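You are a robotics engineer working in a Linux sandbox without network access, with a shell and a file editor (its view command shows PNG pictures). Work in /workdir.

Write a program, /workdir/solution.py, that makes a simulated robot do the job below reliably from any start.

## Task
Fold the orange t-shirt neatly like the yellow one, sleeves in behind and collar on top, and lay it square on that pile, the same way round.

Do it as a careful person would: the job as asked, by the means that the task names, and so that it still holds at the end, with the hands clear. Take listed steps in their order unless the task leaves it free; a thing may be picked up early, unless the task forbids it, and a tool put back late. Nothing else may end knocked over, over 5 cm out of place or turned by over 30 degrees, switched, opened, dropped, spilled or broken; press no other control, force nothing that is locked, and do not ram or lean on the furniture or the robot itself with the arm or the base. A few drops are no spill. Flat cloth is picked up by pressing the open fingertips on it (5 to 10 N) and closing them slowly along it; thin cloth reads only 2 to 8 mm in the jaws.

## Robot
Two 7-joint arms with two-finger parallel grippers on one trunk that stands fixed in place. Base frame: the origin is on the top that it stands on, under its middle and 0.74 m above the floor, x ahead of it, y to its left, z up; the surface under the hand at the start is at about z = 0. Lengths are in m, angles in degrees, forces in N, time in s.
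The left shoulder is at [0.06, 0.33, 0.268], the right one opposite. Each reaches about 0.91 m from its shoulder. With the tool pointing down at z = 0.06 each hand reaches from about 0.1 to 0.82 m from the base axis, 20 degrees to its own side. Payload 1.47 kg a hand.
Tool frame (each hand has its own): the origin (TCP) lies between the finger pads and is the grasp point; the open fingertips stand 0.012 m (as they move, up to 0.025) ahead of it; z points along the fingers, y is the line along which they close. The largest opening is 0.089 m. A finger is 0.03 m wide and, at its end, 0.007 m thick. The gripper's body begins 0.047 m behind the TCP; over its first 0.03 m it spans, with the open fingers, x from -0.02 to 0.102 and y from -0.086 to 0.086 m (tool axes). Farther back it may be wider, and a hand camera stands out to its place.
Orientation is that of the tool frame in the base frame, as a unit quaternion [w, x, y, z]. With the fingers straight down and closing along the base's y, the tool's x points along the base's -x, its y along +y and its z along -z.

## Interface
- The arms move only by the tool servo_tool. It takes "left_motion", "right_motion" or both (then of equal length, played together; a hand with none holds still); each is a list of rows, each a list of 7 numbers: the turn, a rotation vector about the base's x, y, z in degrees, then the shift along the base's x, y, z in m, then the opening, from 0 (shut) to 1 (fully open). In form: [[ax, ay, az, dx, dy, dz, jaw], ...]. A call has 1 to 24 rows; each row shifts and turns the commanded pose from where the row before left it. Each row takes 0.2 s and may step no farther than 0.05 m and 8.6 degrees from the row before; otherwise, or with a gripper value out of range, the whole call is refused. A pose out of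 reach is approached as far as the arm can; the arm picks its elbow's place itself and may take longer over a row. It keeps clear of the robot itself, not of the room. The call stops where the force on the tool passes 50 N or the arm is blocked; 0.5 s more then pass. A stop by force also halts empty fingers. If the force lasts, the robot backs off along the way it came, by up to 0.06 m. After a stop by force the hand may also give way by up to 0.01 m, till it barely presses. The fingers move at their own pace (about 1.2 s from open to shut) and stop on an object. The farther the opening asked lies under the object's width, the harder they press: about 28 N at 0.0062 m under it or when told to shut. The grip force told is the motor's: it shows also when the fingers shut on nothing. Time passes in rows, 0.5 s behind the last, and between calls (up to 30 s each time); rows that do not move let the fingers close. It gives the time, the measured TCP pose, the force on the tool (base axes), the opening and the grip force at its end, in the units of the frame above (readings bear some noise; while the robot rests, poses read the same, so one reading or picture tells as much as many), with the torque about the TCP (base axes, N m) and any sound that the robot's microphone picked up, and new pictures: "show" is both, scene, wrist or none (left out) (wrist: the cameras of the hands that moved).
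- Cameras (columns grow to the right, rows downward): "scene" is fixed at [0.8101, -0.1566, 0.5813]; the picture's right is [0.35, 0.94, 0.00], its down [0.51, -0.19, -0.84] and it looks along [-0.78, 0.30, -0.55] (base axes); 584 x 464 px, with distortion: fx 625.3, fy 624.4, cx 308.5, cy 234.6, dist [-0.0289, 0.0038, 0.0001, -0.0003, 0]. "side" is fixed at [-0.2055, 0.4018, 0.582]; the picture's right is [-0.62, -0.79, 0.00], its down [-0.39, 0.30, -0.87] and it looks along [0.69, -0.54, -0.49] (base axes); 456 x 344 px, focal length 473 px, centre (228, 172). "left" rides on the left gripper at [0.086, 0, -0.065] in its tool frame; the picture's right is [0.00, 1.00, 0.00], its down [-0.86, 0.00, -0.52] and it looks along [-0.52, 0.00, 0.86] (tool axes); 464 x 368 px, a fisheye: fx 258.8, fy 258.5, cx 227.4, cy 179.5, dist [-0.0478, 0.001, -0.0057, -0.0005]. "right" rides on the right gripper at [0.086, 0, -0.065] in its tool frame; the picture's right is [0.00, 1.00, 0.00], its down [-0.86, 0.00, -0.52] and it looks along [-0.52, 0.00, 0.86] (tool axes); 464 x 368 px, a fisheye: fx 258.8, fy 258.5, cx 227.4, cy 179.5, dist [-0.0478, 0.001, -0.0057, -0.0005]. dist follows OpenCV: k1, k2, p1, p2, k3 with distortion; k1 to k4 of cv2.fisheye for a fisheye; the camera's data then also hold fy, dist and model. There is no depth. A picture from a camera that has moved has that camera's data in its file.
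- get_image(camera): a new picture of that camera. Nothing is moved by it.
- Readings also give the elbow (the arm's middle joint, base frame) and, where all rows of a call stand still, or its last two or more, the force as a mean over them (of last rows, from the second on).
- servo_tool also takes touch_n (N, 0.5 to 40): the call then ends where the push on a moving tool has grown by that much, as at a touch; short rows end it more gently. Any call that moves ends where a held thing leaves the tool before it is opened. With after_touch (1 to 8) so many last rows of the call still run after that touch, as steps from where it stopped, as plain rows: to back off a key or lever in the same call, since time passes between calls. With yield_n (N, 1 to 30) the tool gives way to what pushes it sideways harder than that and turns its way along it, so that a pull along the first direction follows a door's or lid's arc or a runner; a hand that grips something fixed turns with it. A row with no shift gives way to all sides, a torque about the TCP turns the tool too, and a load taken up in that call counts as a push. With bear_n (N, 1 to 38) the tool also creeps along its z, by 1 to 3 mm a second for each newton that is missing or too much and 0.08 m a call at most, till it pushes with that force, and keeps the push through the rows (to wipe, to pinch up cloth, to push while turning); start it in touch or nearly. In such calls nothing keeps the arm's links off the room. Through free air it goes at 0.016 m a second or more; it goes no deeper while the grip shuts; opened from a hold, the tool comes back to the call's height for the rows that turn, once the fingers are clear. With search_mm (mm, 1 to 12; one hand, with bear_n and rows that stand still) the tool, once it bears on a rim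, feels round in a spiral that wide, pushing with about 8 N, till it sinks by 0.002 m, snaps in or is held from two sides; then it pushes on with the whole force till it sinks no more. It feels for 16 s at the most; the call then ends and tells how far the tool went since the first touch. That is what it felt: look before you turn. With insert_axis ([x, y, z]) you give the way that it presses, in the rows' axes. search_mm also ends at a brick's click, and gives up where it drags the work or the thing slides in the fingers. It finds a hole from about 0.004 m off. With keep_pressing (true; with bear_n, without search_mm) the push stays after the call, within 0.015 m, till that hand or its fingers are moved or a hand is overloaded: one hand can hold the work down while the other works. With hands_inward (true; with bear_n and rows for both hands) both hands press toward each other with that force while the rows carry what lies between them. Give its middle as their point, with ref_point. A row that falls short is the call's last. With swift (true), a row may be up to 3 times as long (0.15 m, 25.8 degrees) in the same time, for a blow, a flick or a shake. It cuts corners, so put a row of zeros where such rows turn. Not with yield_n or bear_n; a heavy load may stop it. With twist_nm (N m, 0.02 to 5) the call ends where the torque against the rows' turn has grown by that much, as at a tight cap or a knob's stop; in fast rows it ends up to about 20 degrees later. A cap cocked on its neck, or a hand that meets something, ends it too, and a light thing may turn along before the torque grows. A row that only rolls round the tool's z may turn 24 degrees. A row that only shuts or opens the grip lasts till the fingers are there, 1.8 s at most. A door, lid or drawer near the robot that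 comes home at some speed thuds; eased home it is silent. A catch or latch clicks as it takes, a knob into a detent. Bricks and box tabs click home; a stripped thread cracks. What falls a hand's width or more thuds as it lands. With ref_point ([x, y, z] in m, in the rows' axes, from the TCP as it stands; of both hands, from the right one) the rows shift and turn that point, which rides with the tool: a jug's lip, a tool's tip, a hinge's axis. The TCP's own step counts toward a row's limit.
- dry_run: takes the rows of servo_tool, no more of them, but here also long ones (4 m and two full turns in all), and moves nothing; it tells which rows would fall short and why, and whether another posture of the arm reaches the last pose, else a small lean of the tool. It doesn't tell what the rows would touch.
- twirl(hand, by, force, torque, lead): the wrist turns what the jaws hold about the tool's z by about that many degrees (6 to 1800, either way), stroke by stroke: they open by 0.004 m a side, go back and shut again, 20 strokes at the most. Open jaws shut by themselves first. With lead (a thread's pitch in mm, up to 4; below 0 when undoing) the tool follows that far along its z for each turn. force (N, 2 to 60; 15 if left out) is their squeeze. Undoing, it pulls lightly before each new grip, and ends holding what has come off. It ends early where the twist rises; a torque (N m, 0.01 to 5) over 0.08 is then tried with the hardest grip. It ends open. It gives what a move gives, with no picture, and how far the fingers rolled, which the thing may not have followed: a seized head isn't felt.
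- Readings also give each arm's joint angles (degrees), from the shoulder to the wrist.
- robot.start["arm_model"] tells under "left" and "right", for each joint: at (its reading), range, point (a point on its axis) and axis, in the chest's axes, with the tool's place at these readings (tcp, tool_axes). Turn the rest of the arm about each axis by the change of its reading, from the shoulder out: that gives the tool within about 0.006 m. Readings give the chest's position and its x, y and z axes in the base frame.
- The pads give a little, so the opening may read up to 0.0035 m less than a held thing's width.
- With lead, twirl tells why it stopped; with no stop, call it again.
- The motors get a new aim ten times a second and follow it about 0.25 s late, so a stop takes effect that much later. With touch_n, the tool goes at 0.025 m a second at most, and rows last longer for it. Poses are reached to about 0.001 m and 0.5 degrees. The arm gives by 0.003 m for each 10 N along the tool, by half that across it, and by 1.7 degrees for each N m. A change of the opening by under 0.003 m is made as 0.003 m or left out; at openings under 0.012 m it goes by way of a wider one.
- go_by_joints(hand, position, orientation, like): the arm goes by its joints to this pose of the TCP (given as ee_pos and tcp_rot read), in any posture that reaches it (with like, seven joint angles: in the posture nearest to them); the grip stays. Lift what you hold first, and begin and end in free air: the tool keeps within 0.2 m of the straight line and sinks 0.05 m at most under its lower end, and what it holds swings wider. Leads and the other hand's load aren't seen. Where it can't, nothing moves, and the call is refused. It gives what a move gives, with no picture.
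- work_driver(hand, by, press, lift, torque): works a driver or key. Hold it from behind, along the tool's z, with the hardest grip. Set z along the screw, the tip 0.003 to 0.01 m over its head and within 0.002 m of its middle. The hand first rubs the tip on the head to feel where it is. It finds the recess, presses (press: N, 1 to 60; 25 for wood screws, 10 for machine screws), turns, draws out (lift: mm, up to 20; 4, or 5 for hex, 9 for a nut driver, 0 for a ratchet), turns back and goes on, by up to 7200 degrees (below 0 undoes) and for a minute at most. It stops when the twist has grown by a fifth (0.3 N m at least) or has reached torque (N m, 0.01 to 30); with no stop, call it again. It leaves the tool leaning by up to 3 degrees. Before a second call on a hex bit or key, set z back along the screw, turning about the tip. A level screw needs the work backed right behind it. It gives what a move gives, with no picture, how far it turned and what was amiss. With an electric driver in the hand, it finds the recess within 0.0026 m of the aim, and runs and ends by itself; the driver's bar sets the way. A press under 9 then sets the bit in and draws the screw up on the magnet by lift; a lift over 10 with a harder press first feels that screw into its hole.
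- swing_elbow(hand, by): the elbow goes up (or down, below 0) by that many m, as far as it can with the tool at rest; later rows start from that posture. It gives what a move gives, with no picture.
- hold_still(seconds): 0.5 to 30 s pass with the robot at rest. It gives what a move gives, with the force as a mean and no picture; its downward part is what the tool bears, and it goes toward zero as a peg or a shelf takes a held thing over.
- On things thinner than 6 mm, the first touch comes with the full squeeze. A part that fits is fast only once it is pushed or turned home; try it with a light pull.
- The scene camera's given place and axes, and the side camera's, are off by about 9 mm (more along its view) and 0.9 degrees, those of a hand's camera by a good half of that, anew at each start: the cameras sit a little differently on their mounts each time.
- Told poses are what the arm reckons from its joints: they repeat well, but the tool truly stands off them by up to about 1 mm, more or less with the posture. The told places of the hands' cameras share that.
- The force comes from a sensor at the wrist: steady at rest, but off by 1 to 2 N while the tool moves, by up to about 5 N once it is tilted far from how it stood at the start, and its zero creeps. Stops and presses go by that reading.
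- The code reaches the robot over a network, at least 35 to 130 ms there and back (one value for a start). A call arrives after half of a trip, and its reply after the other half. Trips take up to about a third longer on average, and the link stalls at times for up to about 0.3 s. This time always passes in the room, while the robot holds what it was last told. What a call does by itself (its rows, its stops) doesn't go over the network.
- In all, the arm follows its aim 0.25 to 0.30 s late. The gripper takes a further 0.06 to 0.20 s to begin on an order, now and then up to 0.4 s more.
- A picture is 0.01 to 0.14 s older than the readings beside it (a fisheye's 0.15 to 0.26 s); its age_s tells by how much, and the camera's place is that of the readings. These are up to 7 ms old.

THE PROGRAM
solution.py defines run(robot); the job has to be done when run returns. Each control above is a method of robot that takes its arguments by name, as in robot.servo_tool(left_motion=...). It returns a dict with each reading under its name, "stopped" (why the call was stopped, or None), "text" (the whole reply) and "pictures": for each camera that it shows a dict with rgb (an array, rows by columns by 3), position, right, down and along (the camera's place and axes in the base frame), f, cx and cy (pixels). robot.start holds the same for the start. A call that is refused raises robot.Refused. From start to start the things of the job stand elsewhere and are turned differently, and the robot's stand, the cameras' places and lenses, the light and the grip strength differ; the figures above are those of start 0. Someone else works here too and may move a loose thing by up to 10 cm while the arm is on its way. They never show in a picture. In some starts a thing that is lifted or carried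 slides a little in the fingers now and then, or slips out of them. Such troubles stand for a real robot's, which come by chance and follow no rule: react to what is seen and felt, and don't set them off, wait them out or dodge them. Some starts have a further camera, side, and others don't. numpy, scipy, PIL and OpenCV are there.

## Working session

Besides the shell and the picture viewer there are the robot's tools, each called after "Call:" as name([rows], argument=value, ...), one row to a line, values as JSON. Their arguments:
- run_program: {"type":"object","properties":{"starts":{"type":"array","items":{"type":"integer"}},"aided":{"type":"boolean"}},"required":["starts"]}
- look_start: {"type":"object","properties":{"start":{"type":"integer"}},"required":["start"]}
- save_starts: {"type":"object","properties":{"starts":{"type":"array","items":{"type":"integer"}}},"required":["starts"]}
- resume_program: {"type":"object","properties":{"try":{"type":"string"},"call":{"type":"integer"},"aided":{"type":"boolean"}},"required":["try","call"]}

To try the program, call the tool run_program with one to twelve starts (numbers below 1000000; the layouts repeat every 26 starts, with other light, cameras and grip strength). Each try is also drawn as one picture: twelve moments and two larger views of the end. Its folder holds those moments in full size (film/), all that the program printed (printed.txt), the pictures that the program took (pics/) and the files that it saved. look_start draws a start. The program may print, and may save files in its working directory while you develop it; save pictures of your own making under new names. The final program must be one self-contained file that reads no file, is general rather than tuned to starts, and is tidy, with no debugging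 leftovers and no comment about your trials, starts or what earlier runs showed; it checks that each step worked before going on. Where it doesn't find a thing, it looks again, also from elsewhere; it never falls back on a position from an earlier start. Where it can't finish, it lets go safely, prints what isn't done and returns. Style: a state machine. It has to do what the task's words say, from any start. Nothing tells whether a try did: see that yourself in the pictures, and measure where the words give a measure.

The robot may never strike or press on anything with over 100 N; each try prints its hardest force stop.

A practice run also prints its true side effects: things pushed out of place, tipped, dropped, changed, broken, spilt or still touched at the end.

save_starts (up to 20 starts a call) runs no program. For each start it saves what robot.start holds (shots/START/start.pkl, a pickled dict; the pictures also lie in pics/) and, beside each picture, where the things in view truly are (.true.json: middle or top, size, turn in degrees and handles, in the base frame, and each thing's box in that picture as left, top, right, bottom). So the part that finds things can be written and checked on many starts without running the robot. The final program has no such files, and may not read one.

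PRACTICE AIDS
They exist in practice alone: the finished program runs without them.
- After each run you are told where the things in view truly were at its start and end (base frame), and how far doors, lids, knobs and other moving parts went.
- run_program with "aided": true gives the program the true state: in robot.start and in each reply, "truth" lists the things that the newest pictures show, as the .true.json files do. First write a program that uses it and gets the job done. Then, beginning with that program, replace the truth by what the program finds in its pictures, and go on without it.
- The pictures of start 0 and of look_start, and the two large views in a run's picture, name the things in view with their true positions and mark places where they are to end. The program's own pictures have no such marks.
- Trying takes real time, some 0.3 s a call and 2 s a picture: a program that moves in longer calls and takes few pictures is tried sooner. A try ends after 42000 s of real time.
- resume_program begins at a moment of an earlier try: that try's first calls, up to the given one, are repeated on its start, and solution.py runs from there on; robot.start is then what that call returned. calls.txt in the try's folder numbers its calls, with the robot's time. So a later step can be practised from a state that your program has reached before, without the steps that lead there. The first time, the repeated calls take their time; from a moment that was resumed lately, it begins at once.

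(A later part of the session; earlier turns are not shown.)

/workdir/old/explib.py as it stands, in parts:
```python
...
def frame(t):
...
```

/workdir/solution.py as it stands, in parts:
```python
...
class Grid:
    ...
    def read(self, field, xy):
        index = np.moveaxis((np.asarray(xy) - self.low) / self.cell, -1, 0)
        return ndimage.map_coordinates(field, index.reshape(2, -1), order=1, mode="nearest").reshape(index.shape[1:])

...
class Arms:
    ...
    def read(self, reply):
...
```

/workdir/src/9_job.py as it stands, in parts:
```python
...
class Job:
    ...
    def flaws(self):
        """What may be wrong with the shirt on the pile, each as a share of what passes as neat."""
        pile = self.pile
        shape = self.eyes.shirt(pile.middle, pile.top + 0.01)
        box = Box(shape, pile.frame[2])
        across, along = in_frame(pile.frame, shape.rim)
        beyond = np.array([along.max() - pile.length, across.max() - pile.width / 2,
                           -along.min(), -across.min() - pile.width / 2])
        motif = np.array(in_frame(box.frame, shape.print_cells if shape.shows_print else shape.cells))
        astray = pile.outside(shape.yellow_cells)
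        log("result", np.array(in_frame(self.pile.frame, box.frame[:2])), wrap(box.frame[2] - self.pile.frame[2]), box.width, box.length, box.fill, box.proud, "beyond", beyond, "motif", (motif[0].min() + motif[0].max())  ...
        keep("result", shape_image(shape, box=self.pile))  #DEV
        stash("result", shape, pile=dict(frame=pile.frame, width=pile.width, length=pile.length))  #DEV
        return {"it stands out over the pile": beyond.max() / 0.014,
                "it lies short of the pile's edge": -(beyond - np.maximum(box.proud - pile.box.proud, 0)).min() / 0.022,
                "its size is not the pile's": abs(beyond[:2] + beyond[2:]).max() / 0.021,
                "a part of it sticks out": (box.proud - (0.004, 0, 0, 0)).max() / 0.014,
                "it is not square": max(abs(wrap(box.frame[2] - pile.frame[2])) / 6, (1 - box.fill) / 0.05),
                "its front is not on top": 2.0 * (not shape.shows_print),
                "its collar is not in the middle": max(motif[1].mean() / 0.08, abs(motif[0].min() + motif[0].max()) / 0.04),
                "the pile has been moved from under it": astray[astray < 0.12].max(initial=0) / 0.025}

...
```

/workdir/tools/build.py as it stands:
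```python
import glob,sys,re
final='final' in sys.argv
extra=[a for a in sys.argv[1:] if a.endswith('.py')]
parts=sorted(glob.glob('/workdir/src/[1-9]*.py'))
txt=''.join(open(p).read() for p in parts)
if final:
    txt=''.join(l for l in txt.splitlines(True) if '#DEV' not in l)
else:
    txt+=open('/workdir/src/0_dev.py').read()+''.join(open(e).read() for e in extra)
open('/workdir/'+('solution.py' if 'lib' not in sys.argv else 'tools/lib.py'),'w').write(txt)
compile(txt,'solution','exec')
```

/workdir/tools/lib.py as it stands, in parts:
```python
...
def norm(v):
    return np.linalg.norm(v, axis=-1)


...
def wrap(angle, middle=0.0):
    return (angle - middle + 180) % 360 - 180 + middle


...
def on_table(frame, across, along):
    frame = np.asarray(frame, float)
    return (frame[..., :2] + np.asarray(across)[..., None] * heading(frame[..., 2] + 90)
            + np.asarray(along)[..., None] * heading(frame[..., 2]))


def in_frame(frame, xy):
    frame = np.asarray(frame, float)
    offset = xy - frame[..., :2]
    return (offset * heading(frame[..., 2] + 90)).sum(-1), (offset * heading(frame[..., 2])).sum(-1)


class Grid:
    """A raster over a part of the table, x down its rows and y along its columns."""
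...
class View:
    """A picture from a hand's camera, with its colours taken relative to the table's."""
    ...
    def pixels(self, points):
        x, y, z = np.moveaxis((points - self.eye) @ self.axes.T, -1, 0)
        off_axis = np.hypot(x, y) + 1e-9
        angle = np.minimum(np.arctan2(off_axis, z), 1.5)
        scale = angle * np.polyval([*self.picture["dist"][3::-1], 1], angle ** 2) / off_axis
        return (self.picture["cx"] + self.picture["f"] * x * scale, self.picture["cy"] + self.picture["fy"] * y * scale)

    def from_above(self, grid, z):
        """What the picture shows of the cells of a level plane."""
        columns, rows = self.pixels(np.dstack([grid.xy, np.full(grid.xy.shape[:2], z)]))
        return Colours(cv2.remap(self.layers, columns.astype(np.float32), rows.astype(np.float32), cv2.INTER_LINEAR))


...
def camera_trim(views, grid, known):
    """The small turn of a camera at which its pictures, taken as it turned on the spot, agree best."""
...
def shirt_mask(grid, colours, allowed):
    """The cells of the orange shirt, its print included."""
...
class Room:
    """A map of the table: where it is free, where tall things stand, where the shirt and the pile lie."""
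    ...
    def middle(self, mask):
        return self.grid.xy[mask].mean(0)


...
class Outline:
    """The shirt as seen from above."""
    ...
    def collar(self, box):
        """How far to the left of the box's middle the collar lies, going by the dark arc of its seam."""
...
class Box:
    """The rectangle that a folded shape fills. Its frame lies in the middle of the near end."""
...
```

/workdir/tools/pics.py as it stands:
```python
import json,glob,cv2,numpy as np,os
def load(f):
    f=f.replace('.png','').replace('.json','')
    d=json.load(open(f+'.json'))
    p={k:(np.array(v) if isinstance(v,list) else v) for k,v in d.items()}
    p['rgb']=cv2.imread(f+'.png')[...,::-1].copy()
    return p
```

View /workdir/view/a.png

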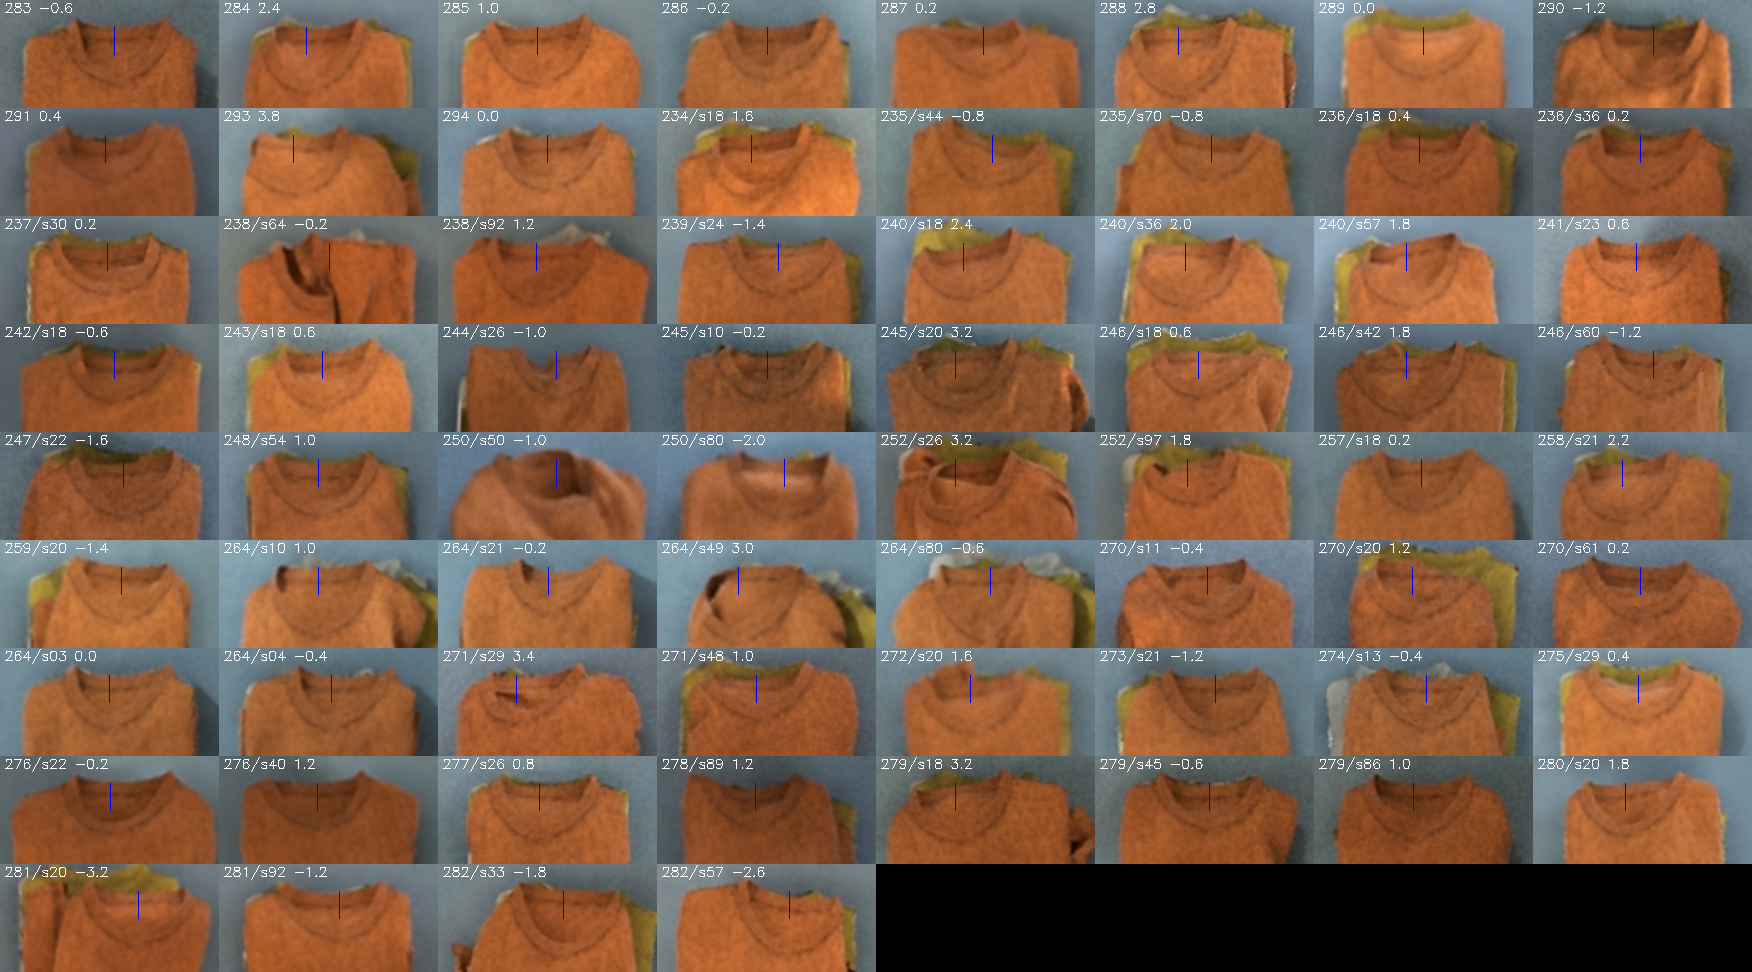

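```bash
cd /workdir && python - <<'EOF'
p='src/9_job.py'
s=open(p).read()
a='''                "its collar is not in the middle": max(motif[1].mean() / 0.08, abs(motif[0].min() + motif[0].max()) / 0.04),
'''
b='''                "its front lies askew": max(motif[1].mean() / 0.08, abs(motif[0].min() + motif[0].max()) / 0.04),
                "its collar is not in the middle": abs(shape.collar(box)) / 0.023,
'''
assert a in s
open(p,'w').write(s.replace(a,b))
EOF
python tools/build.py lib; python tools/build.py final; diff old/solution_037.py solution.py; ls tools; for d in runs/03[1267]_start*; do n=${d##*start}; echo "$((n%26)) $(tail -1 $d/calls.txt | cut -d' ' -f2)"; done | sort -n | awk '{a[$1]=a[$1]" "int($2)} END{for(k=0;k<26;k++)print k":"a[k]}' | tr '\n' ';'; head -30 tools/mock.py
```

```text
391c391,392
<             wrist = (1 - 2 * hand) * reply[name + "_joint angles"][-1]
---
>             joints = np.array(reply[name + "_joint angles"], float)
>             wrist = (1 - 2 * hand) * wrap(joints[6] + 180 * wrist_flipped(joints))
555a557,558
>         for hand in (0, 1):
>             self.unwind(hand, 180.0)
559c562
<         """If a wrist has far to turn for these poses or an elbow has strayed, park the arms and set their joints."""
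---
>         """If a wrist has far to turn for these poses or an arm is contorted, park the arms and set their joints."""
564c567,568
<             return (abs(turns - wrist_turns(self.poses)) > most_turn) | (abs(self.joints[:, 2]) > 100)
---
>             contorted = (abs(self.joints[:, 2]) > 100) | wrist_flipped(self.joints)
>             return (abs(turns - wrist_turns(self.poses)) > most_turn) | contorted
573c577
<         for hand, side in enumerate((1, -1)):
---
>         for hand in (0, 1):
575c579,587
<                 self.set_joints(hand, parked[hand], [-side * bearings[hand], *PARKED_JOINTS, side * (turns[hand] - 180)])
---
>                 self.unwind(hand, turns[hand])
> 
>     def unwind(self, hand, turn):
>         """If a hand is at or near its parking place, give its arm the plain posture there, with this turn of the wrist."""
>         side, pose = 1 - 2 * hand, parking(self.room, hand)[0]
>         out = bearing(pose[:2] - SHOULDERS[hand, :2])
>         pose[3] = out + turn
>         if norm(self.poses[hand, :3] - pose[:3]) < 0.12:
>             self.set_joints(hand, pose, [-side * out, *PARKED_JOINTS, side * (turn - 180)])
583a596,600
> def wrist_flipped(joints):
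>     """Whether the forearm is rolled over and the wrist bent backward, which leaves it little play."""
>     return (abs(joints[..., 4]) > 90) & (joints[..., 5] < 0)
> 
> 
634c651
<         self.layers = np.dstack([colour - table, clear]).astype(np.float32)
---
>         self.layers = np.dstack([colour - table, clear, rgb[..., 0]]).astype(np.float32)
658c675
<         red, green, clear = np.moveaxis(layers, -1, 0)
---
>         red, green, clear, self.brightness = np.moveaxis(layers, -1, 0)
847c864
<         self.grid, self.mask = grid, mask
---
>         self.grid, self.mask, self.brightness = grid, mask, colours.brightness
933a951,959
>     def collar(self, box):
>         """How far to the left of the box's middle the collar lies, going by the dark arc of its seam."""
>         across, along, radius = np.mgrid[-0.06:0.061:0.002, -0.03:0.031:0.002, 0.048:0.067:0.003].reshape(3, -1, 1)
>         middles, arc = on_table(box.frame, across, box.length + along), heading(box.frame[2] + np.linspace(110, 250, 45))
>         inner, seam, outer = (middles + (radius[..., None] + aside) * arc for aside in (-0.005, 0, 0.005))
>         beside = np.minimum(self.grid.read(self.brightness, inner), self.grid.read(self.brightness, outer))
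>         darkness = np.clip(beside - self.grid.read(self.brightness, seam), 0, 0.06)
>         return across[np.argmax((darkness * (self.grid.read(self.depth, seam) < -0.006)).sum(1)), 0]
> 
2112c2138,2139
<                 "its collar is not in the middle": max(motif[1].mean() / 0.08, abs(motif[0].min() + motif[0].max()) / 0.04),
---
>                 "its front lies askew": max(motif[1].mean() / 0.08, abs(motif[0].min() + motif[0].max()) / 0.04),
>                 "its collar is not in the middle": abs(shape.collar(box)) / 0.023,
allrooms.py
bands.py
brief.sh
build.py
chain.py
coll.py
coll2.py
coll3.py
counts.py
crop.py
decide.py
digest.sh
ed.py
edges.py
elbows.py
ends.py
hangs.py
layouts.py
lib.py
line.py
looks.py
mock.py
mocks.sh
pics.py
pinches.py
replan.py
res.py
sheet.py
show.sh
story.py
terms.py
top.py
why.py
world.py
zoom.py
0: 378 422;1: 1277 1863;2: 459 721;3: 463 664;4: 1896 2183 2349;5: 2031 569;6: 1351 807;7: 506 873;8: 376 473;9: 369;10: 2514 881;11: 1117 2693;12: 1390 477;13: 570 573;14: 1556 3819;15: 623;16: 1552 943;17: 661;18: 2338 2458;19: 2198;20: 482;21: 2651 2761;22: 1489 2600;23: 372 414;24: 414 434;25: 384 425;"""kinematic mock with an ideal cloth: python tools/mock.py layouts..."""
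import sys,os,time,traceback; sys.path.insert(0,'/workdir/tools')
import lib; from lib import *
from world import world
from pics import load
import glob,pickle
D='/tmp/mock/'+(sys.argv[1] if len(sys.argv)>1 else 'x'); os.makedirs(D,exist_ok=True); os.chdir(D)
G=Grid((-0.4,-1.2),(1.3,1.2),0.002)
PIC=pickle.load(open('/workdir/runs/029_start210/s05_look.pkl','rb'))['picture']
r_,c_=np.indices((368,464)); u=(c_-PIC['cx'])/PIC['f']; v=(r_-PIC['cy'])/PIC['fy']; rd=np.hypot(u,v)+1e-9
th=np.linspace(0,1.4,300); T=np.interp(rd,th*np.polyval([*PIC['dist'][::-1],1],th**2),th)
RAY=np.dstack([u/rd*np.sin(T),v/rd*np.sin(T),np.cos(T)])
def poly(im,xy,col): cv2.fillPoly(im,[np.round((xy-G.low)/G.cell)[:,::-1].astype(np.int32)],col)
class Mock:
    class Refused(Exception): pass
    def __init__(s,k):
        s.room,s.pile=__import__('allrooms').room_of(k); st=pickle.load(open(f'/workdir/shots/{k}/start.pkl','rb'))
        s.pos=[np.array(st[h+'_ee_pos'],float) for h in HANDS]; s.rot=[Rotation.from_quat(np.roll(st[h+'_tcp_rot'],-1)) for h in HANDS]
        s.j=[st[h+'_joint angles'][-1] for h in HANDS]; s.w=[.089,.089]; s.t=0; s.start=s.reply(); R=s.room
        s.base=np.zeros((*G.xy.shape[:2],3),np.uint8); s.base[:]=(120,140,155)
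        s.base[(R.grid.read(R.floor,G.xy)<0)&(R.grid.read(R.low,G.xy)>0)]=(150,140,120); s.base[(abs(G.xy[...,1])>.89)|(G.xy[...,0]>.94)|(G.xy[...,0]<-.1)]=(150,140,120)
        P=s.pile; w=P.width/2; L=P.length
        s.base[R.grid.read(R.low,G.xy)<-.004]=(220,220,220)
        poly(s.base,on_table(P.frame,np.array([w,w,.05,0,-.05,-w,-w]),np.array([0,L-.016,L,L-.015,L,L-.016,0])),(200,170,70))
        s.heap=R.grid.read(R.shirt.astype(float),G.xy)>.5; s.shirt=None; s.worst=0
    def reply(s,**k):
        d={'stopped':None,'text':'every row is in reach','time_s':s.t,**k}
        for i,h in enumerate(HANDS):
            d.update({h+'_ee_pos':s.pos[i].copy(),h+'_tcp_rot':np.roll(s.rot[i].as_quat(),1),h+'_grip_width':s.w[i],h+'_elbow':s.elbow(i),h+'_contact_force':[0,0,0],h+'_joint angles':[0,0,0,0,0,0,s.j[i]]})
        return d
```

```bash
cd /workdir && for t in 031 032 036 037; do for d in runs/${t}_start*; do echo "$d $(tail -1 $d/calls.txt | cut -d' ' -f2) $(stat -c %y $d/solution.py | cut -c9-16) $(stat -c %y $d/calls.txt | cut -c9-16)"; done | awk '{s+=$2; if($2>m)m=$2; l=$0} END{print l, "sum",s,"max",m}'; done; ls -ld --time-style=full-iso old/src_03* | cut -c30-; (timeout 60 python tools/mock.py 23 2>&1 | tail -5 | cut -c1-250); grep -c Traceback /tmp/mock/23/log.txt; python -m pyflakes solution.py 2>&1 | head; grep -c DEV solution.py; md5sum solution.py
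```

```text
runs/031_start245 2693.5 03 11:24 01 00:00 sum 12560.8 max 2693.5
runs/032_start270 2514.1 03 15:29 01 00:00 sum 18877.3 max 2651.0
runs/036_start282 1489.2 03 21:26 01 00:00 sum 17483 max 3819.2
runs/037_start294 473.9 04 05:41 01 00:00 sum 9918.8 max 2031.7
 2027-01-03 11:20:49.776601972 +0000 old/src_030
 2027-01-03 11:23:26.689178277 +0000 old/src_031
 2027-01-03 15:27:52.397419101 +0000 old/src_032
 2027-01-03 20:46:36.861058044 +0000 old/src_033
 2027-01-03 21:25:59.007808102 +0000 old/src_036
 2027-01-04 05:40:46.993588559 +0000 old/src_037
0
python3.13: No module named pyflakes
0
ab3ee20b047a5b81f5e8f88cfa240f48  solution.py
```

```bash
cd /workdir && grep "verdict\|SETBACK" /tmp/mock/23/log.txt | head -4 | cut -c1-200; cp -r src old/src_040; cp solution.py old/solution_040.py; tail -5 solution.py
```

```text
        print("Not done: " + self.undone if self.undone else "The shirt lies folded on the pile.")


def run(robot):
    Job(robot).run()
```

```bash
cd /workdir && ls -la --time-style=full-iso /tmp/mock/23 | tail -5; tail -5 /tmp/mock/23/log.txt | cut -c1-200; tail -22 tools/mock.py | cut -c1-220; cat tools/mocks.sh; uptime
```

```text
-rw-r--r--  1 agent agent  535315 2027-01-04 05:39:06.421370324 +0000 s12_flap.pkl
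-rw-r--r--  1 agent agent  535368 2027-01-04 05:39:06.780923591 +0000 s13_flap.pkl
-rw-r--r--  1 agent agent  535322 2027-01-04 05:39:07.182014068 +0000 s14_strip.pkl
-rw-r--r--  1 agent agent  535269 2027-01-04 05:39:08.382456587 +0000 s17_packet.pkl
-rw-r--r--  1 agent agent  535346 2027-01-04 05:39:08.907269452 +0000 s18_result.pkl
  mv t=32  swift | l [360, 430, 493, 198, 16, 5] f[0, 0, 0] w89.0 e[-7, 29, 53] j[0, 0, 0, 0, 0, 0, 0] | r [360, -430, 493, 162, 16, -5] f[0, 0, 0] w89.0 e[-7, -29, 53] j[0, 0, 0, 0, 0, 0, 0]
  pic 3 room
  mv t=34  swift | l [247, -215, 493, 109, 6, -16] f[0, 0, 0] w89.0 e[10, 21, 54] j[0, 0, 0, 0, 0, 0, 0] | r [232, -576, 400, 125, 0, 0] f[0, 0, 0] w89.0 e[0, -24, 54] j[0, 0, 0, 0, 0, 0, 0]
  pic 4 pile
pile [ 0.287 -0.341] -28.865 0.192 0.218 z 0.042 ends [  0 113] fill 1.004 [0.008 0.002 0.001 0.002]
            put(j.fit.frame,[sym(PART,FLAT),sym(STRIP,PART)][n] if u<.1 else [sym(STRIP,FLAT),sym(STRIP)][n-1])
    j.hands.drag=one
    tw=j.hands.tow
    def tow(o):
        f=tw(o); ev.append('T%.0f'%o[0][0]); r=o[0][1][0]; f0=np.r_[r[:2]-.016*heading(r[3]),r[3]]; m.shirt=on_table(f,*in_frame(f0,m.shirt))
        if m.green is not None: m.green=on_table(f,*in_frame(f0,m.green))
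        return f
    j.hands.tow=tow
    lg=lib.log
    def l(*a):
        if a[0]=='SETBACK': ev.append('!'+str(a[1])[:12])
        if a[0]=='verdict': ev.append(a[1][:30])
        if a[0]=='STATE': ev.append('|') if a[1]=='check' else 0
        lg(*a)
    lib.log=l; lib.MOST_SETBACKS=3; lib.TIME_LIMIT=450; t=time.time()
    try: j.run()
    except Exception: traceback.print_exc()
    lib.log=lg
    print(k,face0,'%.0fs sim %.0f'%(time.time()-t,m.t),*ev,flush=True)
if __name__=='__main__':
    if os.path.exists('log.txt'): os.remove('log.txt')
    for a in sys.argv[1:]: trial(int(a.strip('u')),-1 if 'u' in a else 1)
#!/bin/bash
cd /workdir; export OMP_NUM_THREADS=1 OPENBLAS_NUM_THREADS=1
echo "$@" | tr ' ' '\n' | xargs -P2 -n1 python tools/mock.py 2>&1 | grep -v '^Not done' | tail -n 40 | cut -c1-500
 09:24:52 up 22:06,  0 users,  load average: 0.73, 0.31, 0.11
```

```bash
cd /workdir && time timeout 280 bash tools/mocks.sh 23; grep "verdict\|SETBACK\|Traceback" /tmp/mock/23/log.txt | head -4 | cut -c1-200; md5sum solution.py
```

```text
23 1 101s sim 240 t105:0 h45:0 f:1 f:1 h:1 p:1/0.0 | its collar is not in the middl
verdict its collar is not in the middle [-0.2   0.76  0.9   0.16  0.    0.    0.48  1.22  0.  ]
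ab3ee20b047a5b81f5e8f88cfa240f48  solution.py
real	1m41.384s
user	1m39.975s
sys	0m0.877s
```

Call:
run_program(starts=[295,296,298,299,301,302,303,306,318,319])

```text
start 295: the program ran to its end; ended at 930 s after 498 calls; force stops 0; side effects: none; picture: runs/040_start295/film.png
truly, at the start (base frame, m): orange t-shirt middle [0.235, -0.003, 0.026], its own corners (two of the hem, then the upper outer ends) [[0.249, -0.016, 0.001], [0.241, 0.051, 0.001], [0.235, 0.092, 0.005], [0.266, -0.096, 0.001]], the middle of its top edge [0.281, 0.103, 0.001], 24% lying open; folded yellow t-shirt middle [0.396, -0.289, 0.031], turned -90.0 degrees; folded white t-shirt middle [0.406, -0.286, 0.01], turned -93.0 degrees; wringer leaflet middle [0.751, -0.04, 0.133], turned 90.0 degrees
truly, at the end (base frame, m): orange t-shirt middle [0.38, -0.285, 0.056], its own corners (two of the hem, then the upper outer ends) [[0.473, -0.246, 0.064], [0.471, -0.323, 0.05], [0.421, -0.237, 0.065], [0.395, -0.296, 0.047]], the middle of its top edge [0.487, -0.283, 0.05], 25% lying open
Beginning again, as it stands out over the pile
The shirt lies folded on the pile.

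start 296: the program ran to its end; ended at 510 s after 257 calls; force stops 0; side effects: none; picture: runs/040_start296/film.png
truly, at the start (base frame, m): orange t-shirt middle [0.289, 0.163, 0.026], its own corners (two of the hem, then the upper outer ends) [[0.308, 0.165, 0.001], [0.254, 0.203, 0.001], [0.219, 0.227, 0.005], [0.38, 0.123, 0.001]], the middle of its top edge [0.242, 0.268, 0.001], 24% lying open; wringer leaflet middle [0.701, 0.11, 0.133], turned 90.0 degrees; folded yellow t-shirt middle [0.26, -0.164, 0.031], turned -59.0 degrees; folded white t-shirt middle [0.266, -0.159, 0.01], turned -62.0 degrees
truly, at the end (base frame, m): orange t-shirt middle [0.235, -0.169, 0.061], its own corners (two of the hem, then the upper outer ends) [[0.305, -0.106, 0.049], [0.317, -0.16, 0.053], [0.272, -0.142, 0.073], [0.232, -0.144, 0.066]], the middle of its top edge [0.328, -0.114, 0.043], 23% lying open
The shirt lies folded on the pile.

start 298: the program ran to its end; ended at 3176 s after 1787 calls; force stops 0; side effects: none; picture: runs/040_start298/film.png
truly, at the start (base frame, m): orange t-shirt middle [0.34, 0.204, 0.026], its own corners (two of the hem, then the upper outer ends) [[0.359, 0.204, 0.001], [0.306, 0.245, 0.001], [0.272, 0.27, 0.005], [0.429, 0.161, 0.001]], the middle of its top edge [0.296, 0.31, 0.001], 24% lying open; folded yellow t-shirt middle [0.261, -0.163, 0.031], turned -60.0 degrees; folded white t-shirt middle [0.266, -0.158, 0.01], turned -63.0 degrees
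truly, at the end (base frame, m): orange t-shirt middle [0.25, -0.17, 0.057], its own corners (two of the hem, then the upper outer ends) [[0.307, -0.111, 0.049], [0.298, -0.172, 0.045], [0.294, -0.114, 0.065], [0.284, -0.193, 0.06]], the middle of its top edge [0.357, -0.089, 0.04], 29% lying open
Setback in spread: the cloth slipped from the fingers
Beginning again, as it stands out over the pile
Beginning again, as it stands out over the pile
Setback in spread: the cloth slipped from the fingers
Setback in halve: the fingers caught no cloth
Beginning again, as it stands out over the pile; a part of it sticks out
The shirt lies folded on the pile.

start 299: the program ran to its end; ended at 605 s after 313 calls; force stops 0; side effects: none; picture: runs/040_start299/film.png
truly, at the start (base frame, m): orange t-shirt middle [0.199, -0.074, 0.026], its own corners (two of the hem, then the upper outer ends) [[0.183, -0.063, 0.001], [0.202, -0.127, 0.001], [0.215, -0.167, 0.005], [0.153, 0.014, 0.001]], the middle of its top edge [0.171, -0.185, 0.001], 24% lying open; folded yellow t-shirt middle [0.371, 0.132, 0.031], turned 82.0 degrees; folded white t-shirt middle [0.361, 0.135, 0.01], turned 80.0 degrees
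truly, at the end (base frame, m): orange t-shirt middle [0.388, 0.121, 0.06], its own corners (two of the hem, then the upper outer ends) [[0.275, 0.065, 0.043], [0.313, 0.151, 0.052], [0.384, 0.154, 0.071], [0.406, 0.087, 0.054]], the middle of its top edge [0.273, 0.142, 0.043], 25% lying open
The shirt lies folded on the pile.

start 301: the program ran to its end; ended at 552 s after 301 calls; force stops 0; side effects: none; picture: runs/040_start301/film.png
truly, at the start (base frame, m): orange t-shirt middle [0.302, 0.122, 0.026], its own corners (two of the hem, then the upper outer ends) [[0.321, 0.114, 0.001], [0.292, 0.176, 0.001], [0.275, 0.214, 0.006], [0.36, 0.038, 0.001]], the middle of its top edge [0.315, 0.235, 0.002], 24% lying open; folded yellow t-shirt middle [0.387, -0.095, 0.031], turned -113.0 degrees; folded white t-shirt middle [0.397, -0.09, 0.01], turned -116.0 degrees; wringer leaflet middle [0.751, 0.16, 0.133], turned 90.0 degrees
truly, at the end (base frame, m): orange t-shirt middle [0.373, -0.087, 0.059], its own corners (two of the hem, then the upper outer ends) [[0.471, -0.072, 0.047], [0.433, -0.154, 0.061], [0.377, -0.138, 0.066], [0.396, -0.045, 0.054]], the middle of its top edge [0.456, -0.132, 0.045], 23% lying open
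The shirt lies folded on the pile.

start 302: the program ran to its end; ended at 1073 s after 553 calls; force stops 0; side effects: none; picture: runs/040_start302/film.png
truly, at the start (base frame, m): orange t-shirt middle [0.176, 0.129, 0.026], its own corners (two of the hem, then the upper outer ends) [[0.157, 0.133, 0.001], [0.199, 0.081, 0.001], [0.225, 0.048, 0.005], [0.1, 0.193, 0.001]], the middle of its top edge [0.192, 0.015, 0.001], 24% lying open; folded yellow t-shirt middle [0.327, 0.442, 0.031], turned 81.0 degrees; folded white t-shirt middle [0.317, 0.445, 0.01], turned 78.0 degrees
truly, at the end (base frame, m): orange t-shirt middle [0.336, 0.432, 0.059], its own corners (two of the hem, then the upper outer ends) [[0.255, 0.408, 0.049], [0.267, 0.506, 0.043], [0.299, 0.483, 0.055], [0.275, 0.45, 0.06]], the middle of its top edge [0.219, 0.427, 0.043], 25% lying open
Beginning again, as its size is not the pile's
The shirt lies folded on the pile.

start 303: the program ran to its end; ended at 1072 s after 557 calls; force stops 0; side effects: none; picture: runs/040_start303/film.png
truly, at the start (base frame, m): orange t-shirt middle [0.227, 0.125, 0.026], its own corners (two of the hem, then the upper outer ends) [[0.242, 0.113, 0.001], [0.225, 0.178, 0.001], [0.213, 0.219, 0.005], [0.271, 0.036, 0.001]], the middle of its top edge [0.257, 0.236, 0.001], 24% lying open; wringer leaflet middle [0.701, 0.11, 0.133], turned 90.0 degrees; folded yellow t-shirt middle [0.245, -0.146, 0.031], turned -69.0 degrees; folded white t-shirt middle [0.254, -0.137, 0.01], turned -72.0 degrees
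truly, at the end (base frame, m): orange t-shirt middle [0.232, -0.148, 0.057], its own corners (two of the hem, then the upper outer ends) [[0.282, -0.104, 0.049], [0.314, -0.193, 0.059], [0.285, -0.093, 0.061], [0.241, -0.146, 0.046]], the middle of its top edge [0.345, -0.088, 0.043], 29% lying open
The shirt lies folded on the pile.

start 306: the program ran to its end; ended at 2529 s after 1446 calls; force stops 0; side effects: none; picture: runs/040_start306/film.png
truly, at the start (base frame, m): orange t-shirt middle [0.322, 0.04, 0.026], its own corners (two of the hem, then the upper outer ends) [[0.34, 0.035, 0.001], [0.3, 0.089, 0.001], [0.275, 0.122, 0.005], [0.395, -0.026, 0.001]], the middle of its top edge [0.309, 0.154, 0.001], 24% lying open; folded yellow t-shirt middle [0.374, -0.183, 0.031], turned -79.0 degrees; folded white t-shirt middle [0.385, -0.171, 0.01], turned -81.0 degrees; wringer leaflet middle [0.701, 0.06, 0.133], turned 90.0 degrees
truly, at the end (base frame, m): orange t-shirt middle [0.355, -0.196, 0.059], its own corners (two of the hem, then the upper outer ends) [[0.429, -0.161, 0.049], [0.411, -0.223, 0.059], [0.433, -0.205, 0.058], [0.386, -0.121, 0.053]], the middle of its top edge [0.456, -0.163, 0.043], 26% lying open
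Beginning again, as a part of it sticks out; its collar is not in the middle
Beginning again, as a part of it sticks out; its front lies askew; its collar is not in the middle
Beginning again, as its front lies askew
Setback in halve: the fingers caught no cloth
Setback in halve: the fingers caught no cloth
Setback in halve: the fingers caught no cloth
The shirt lies folded on the pile.

start 318: the program ran to its end; ended at 519 s after 397 calls; force stops 0; side effects: none; picture: runs/040_start318/film.png
truly, at the start (base frame, m): orange t-shirt middle [0.37, 0.028, 0.026], its own corners (two of the hem, then the upper outer ends) [[0.387, 0.02, 0.001], [0.358, 0.08, 0.001], [0.34, 0.118, 0.005], [0.429, -0.051, 0.001]], the middle of its top edge [0.38, 0.143, 0.001], 24% lying open; folded yellow t-shirt middle [0.257, -0.198, 0.031], turned -93.0 degrees; folded white t-shirt middle [0.267, -0.197, 0.01], turned -95.0 degrees
truly, at the end (base frame, m): orange t-shirt middle [0.232, -0.205, 0.059], its own corners (two of the hem, then the upper outer ends) [[0.317, -0.177, 0.052], [0.31, -0.209, 0.064], [0.275, -0.17, 0.068], [0.245, -0.202, 0.054]], the middle of its top edge [0.347, -0.213, 0.043], 25% lying open
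The shirt lies folded on the pile.

start 319: the program ran to its end; ended at 559 s after 294 calls; force stops 0; side effects: none; picture: runs/040_start319/film.png
truly, at the start (base frame, m): orange t-shirt middle [0.204, 0.036, 0.026], its own corners (two of the hem, then the upper outer ends) [[0.185, 0.04, 0.001], [0.226, -0.012, 0.001], [0.253, -0.045, 0.005], [0.129, 0.1, 0.001]], the middle of its top edge [0.219, -0.078, 0.001], 24% lying open; folded yellow t-shirt middle [0.384, 0.343, 0.031], turned 123.0 degrees; folded white t-shirt middle [0.379, 0.338, 0.01], turned 120.0 degrees
truly, at the end (base frame, m): orange t-shirt middle [0.412, 0.352, 0.058], its own corners (two of the hem, then the upper outer ends) [[0.362, 0.282, 0.044], [0.326, 0.328, 0.056], [0.405, 0.335, 0.059], [0.378, 0.379, 0.051]], the middle of its top edge [0.308, 0.295, 0.043], 25% lying open
The shirt lies folded on the pile.
```

```bash
cd /workdir && cat > tools/top2.py <<'EOF'
import sys,glob,json,cv2,numpy as np
sys.path.insert(0,'tools')
import pics
from lib import *
D={295:((.487,-.283),(.396,-.289),-90),296:((.328,-.114),(.26,-.164),-59),298:((.357,-.089),(.261,-.163),-60),299:((.273,.142),(.371,.132),82),301:((.456,-.132),(.387,-.095),-113),302:((.219,.427),(.327,.442),81),303:((.345,-.088),(.245,-.146),-69),306:((.456,-.163),(.374,-.183),-79),318:((.347,-.213),(.257,-.198),-93),319:((.308,.295),(.384,.343),123)}
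ims=[]
for n,(k,c,y) in D.items():
    fs=sorted(glob.glob(f'runs/040_start{n}/pics/*.json'),key=lambda f:int(f.split('/')[-1].split('_')[0]))
    fs=[h for h in fs if '/000_' not in h]
    f=fs[-1]; cam=f.split('_')[-1]; c=np.array(c)
    vs=[View(pics.load(g)) for g in [g for g in fs if g.endswith(cam)][2:5]]
    room=Room([View(pics.load(h)) for h in fs[:4]],None,Room())
    xy=(room.middle(room.shirt)+room.middle(room.pile))/2
    g=Grid(xy-0.45,xy+0.45,0.004)
    v=View(pics.load(f),camera_trim(vs,g,room.grid.read(room.allowed.astype(float),g.xy)>0.99))
    grid=Grid(c-0.42,c+0.42,0.002); col=v.from_above(grid,0.052)
    shape=Outline(grid,shirt_mask(grid,col,norm(grid.xy-c)<0.25),col)
    fr=np.r_[c,y+90]; box=Box(shape,y+90); a,l=in_frame(fr,shape.rim)
    print(n,'edges vs pile cm (collar,left,fold,right)',np.round(100*np.array([l.max()-.1145,a.max()-.0945,-l.min()-.1145,-a.min()-.0945]),1),'size diff',np.round(100*np.array([np.ptp(a)-.189,np.ptp(l)-.229]),1),'turn %.1f'%wrap(box.frame[2]-y-90),'proud',np.round(100*box.proud,1),'neck vs pile %.1f vs own %.1f'%(100*in_frame(fr,np.array(k))[0],100*in_frame(box.frame,np.array(k))[0]))
    R=190; s=0.0008
    u,w=np.meshgrid(-(np.arange(2*R)-R)*s,-(np.arange(2*R)-R)*s)
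    cc,rr=v.pixels(np.dstack([on_table(fr,u,w),np.full(u.shape,0.052)]))
    im=cv2.remap(np.ascontiguousarray(v.picture['rgb'][...,::-1]),cc.astype(np.float32),rr.astype(np.float32),cv2.INTER_CUBIC)
    for m,colr in ((0,(255,255,255)),(0.025,(255,0,0))):
        hw,hl=(.0945+m)/s,(.1145+m)/s
        cv2.rectangle(im,(int(R-hw),int(R-hl)),(int(R+hw),int(R+hl)),colr,1)
    cv2.putText(im,str(n),(4,12),0,0.45,(255,255,255),1); ims.append(im)
cv2.imwrite('view/a.png',np.vstack([np.hstack(ims[i:i+5]) for i in (0,5)]))
EOF
OMP_NUM_THREADS=1 python tools/top2.py; md5sum solution.py runs/040_start295/solution.py
```

```text
295 edges vs pile cm (collar,left,fold,right) [-1.   0.2  0.1 -0.3] size diff [-0.1 -0.9] turn -1.5 proud [0.9 0.6 0.6 0.7] neck vs pile 0.6 vs own 0.4
296 edges vs pile cm (collar,left,fold,right) [-1.7 -0.3  0.9 -1.6] size diff [-1.8 -0.7] turn -2.0 proud [1.  0.7 0.4 0.8] neck vs pile 0.8 vs own 0.3
298 edges vs pile cm (collar,left,fold,right) [ 1.3 -0.   0.4  0.3] size diff [0.3 1.7] turn 1.5 proud [0.9 0.3 0.4 0.4] neck vs pile 1.6 vs own 1.4
299 edges vs pile cm (collar,left,fold,right) [-0.5  1.  -0.6 -0.9] size diff [ 0.1 -1. ] turn 3.0 proud [0.9 0.5 0.7 0.6] neck vs pile 0.4 vs own -1.1
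301 edges vs pile cm (collar,left,fold,right) [-1.8 -0.  -0.3 -0.9] size diff [-1.  -2.1] turn -0.5 proud [1.4 0.6 0.3 0.4] neck vs pile -0.7 vs own -0.9
302 edges vs pile cm (collar,left,fold,right) [-0.6  1.1 -0.3 -0.9] size diff [ 0.2 -0.8] turn 0.5 proud [0.9 0.8 0.3 1. ] neck vs pile 3.2 vs own 2.0
303 edges vs pile cm (collar,left,fold,right) [ 1.  -0.   0.2 -0.2] size diff [-0.2  1.2] turn 2.5 proud [1.1 0.6 0.5 0.3] neck vs pile 1.8 vs own 1.2
306 edges vs pile cm (collar,left,fold,right) [-1.6 -1.   0.6  1.9] size diff [ 1.  -1.1] turn -5.5 proud [1.  0.2 0.7 0.4] neck vs pile 0.4 vs own 2.8
318 edges vs pile cm (collar,left,fold,right) [-0.9 -1.2  0.8  0.9] size diff [-0.3 -0.1] turn 3.0 proud [0.8 1.  0.2 0.4] neck vs pile -1.0 vs own -0.7
319 edges vs pile cm (collar,left,fold,right) [-1.6  0.1  0.9 -1.2] size diff [-1.1 -0.7] turn 0.5 proud [0.8 0.8 0.6 0.4] neck vs pile -0.1 vs own -0.6
ab3ee20b047a5b81f5e8f88cfa240f48  solution.py
ab3ee20b047a5b81f5e8f88cfa240f48  runs/040_start295/solution.py
```

View /workdir/view/a.png

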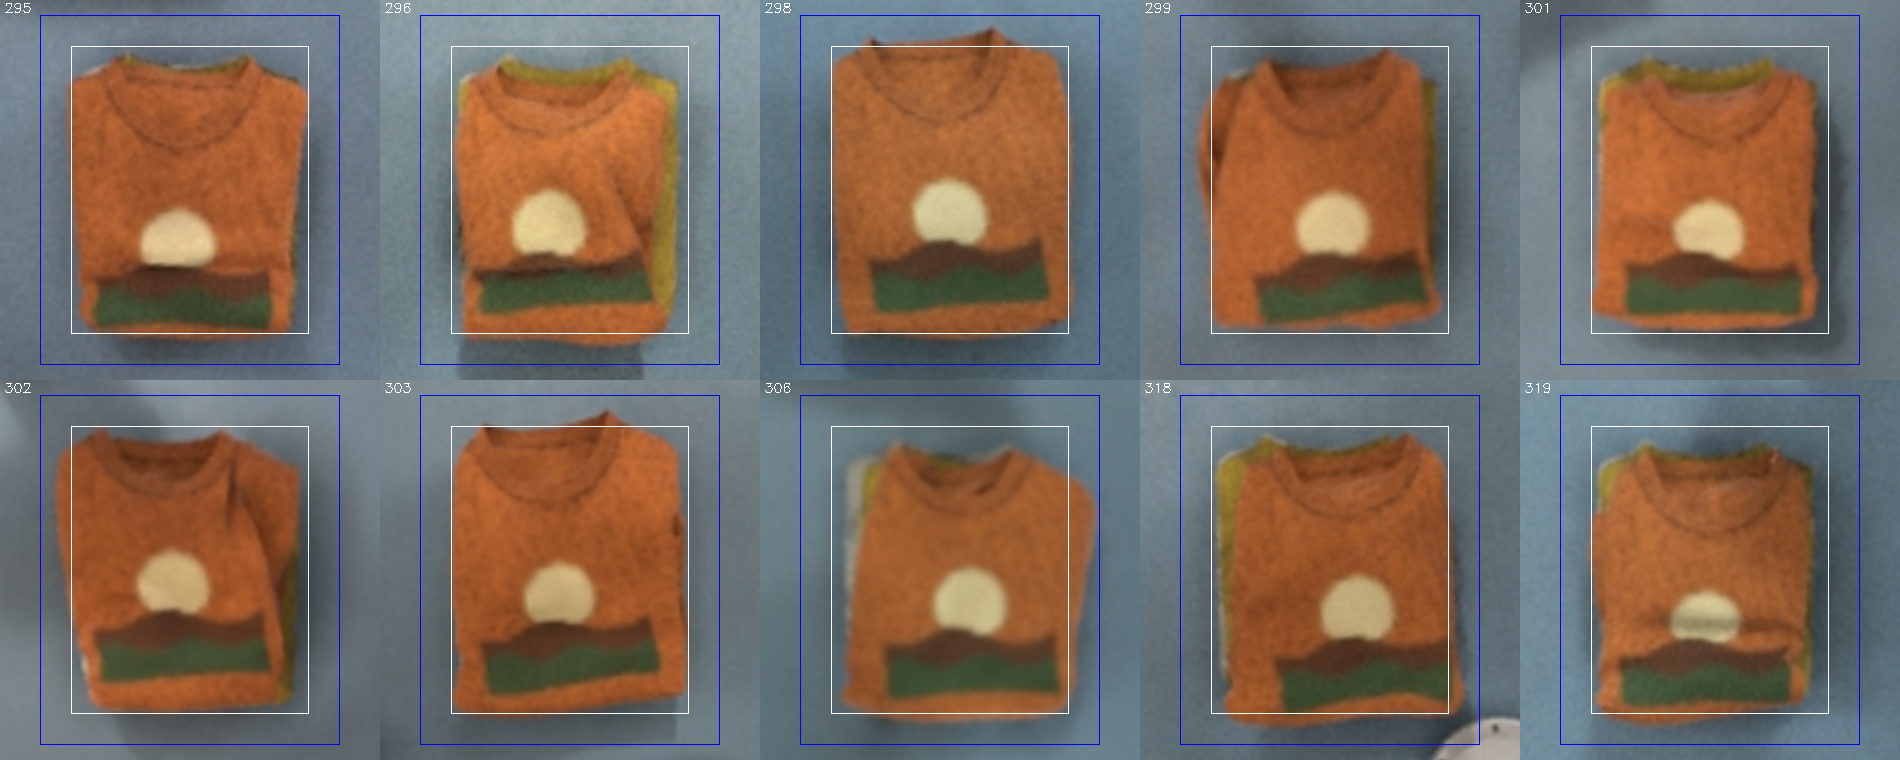

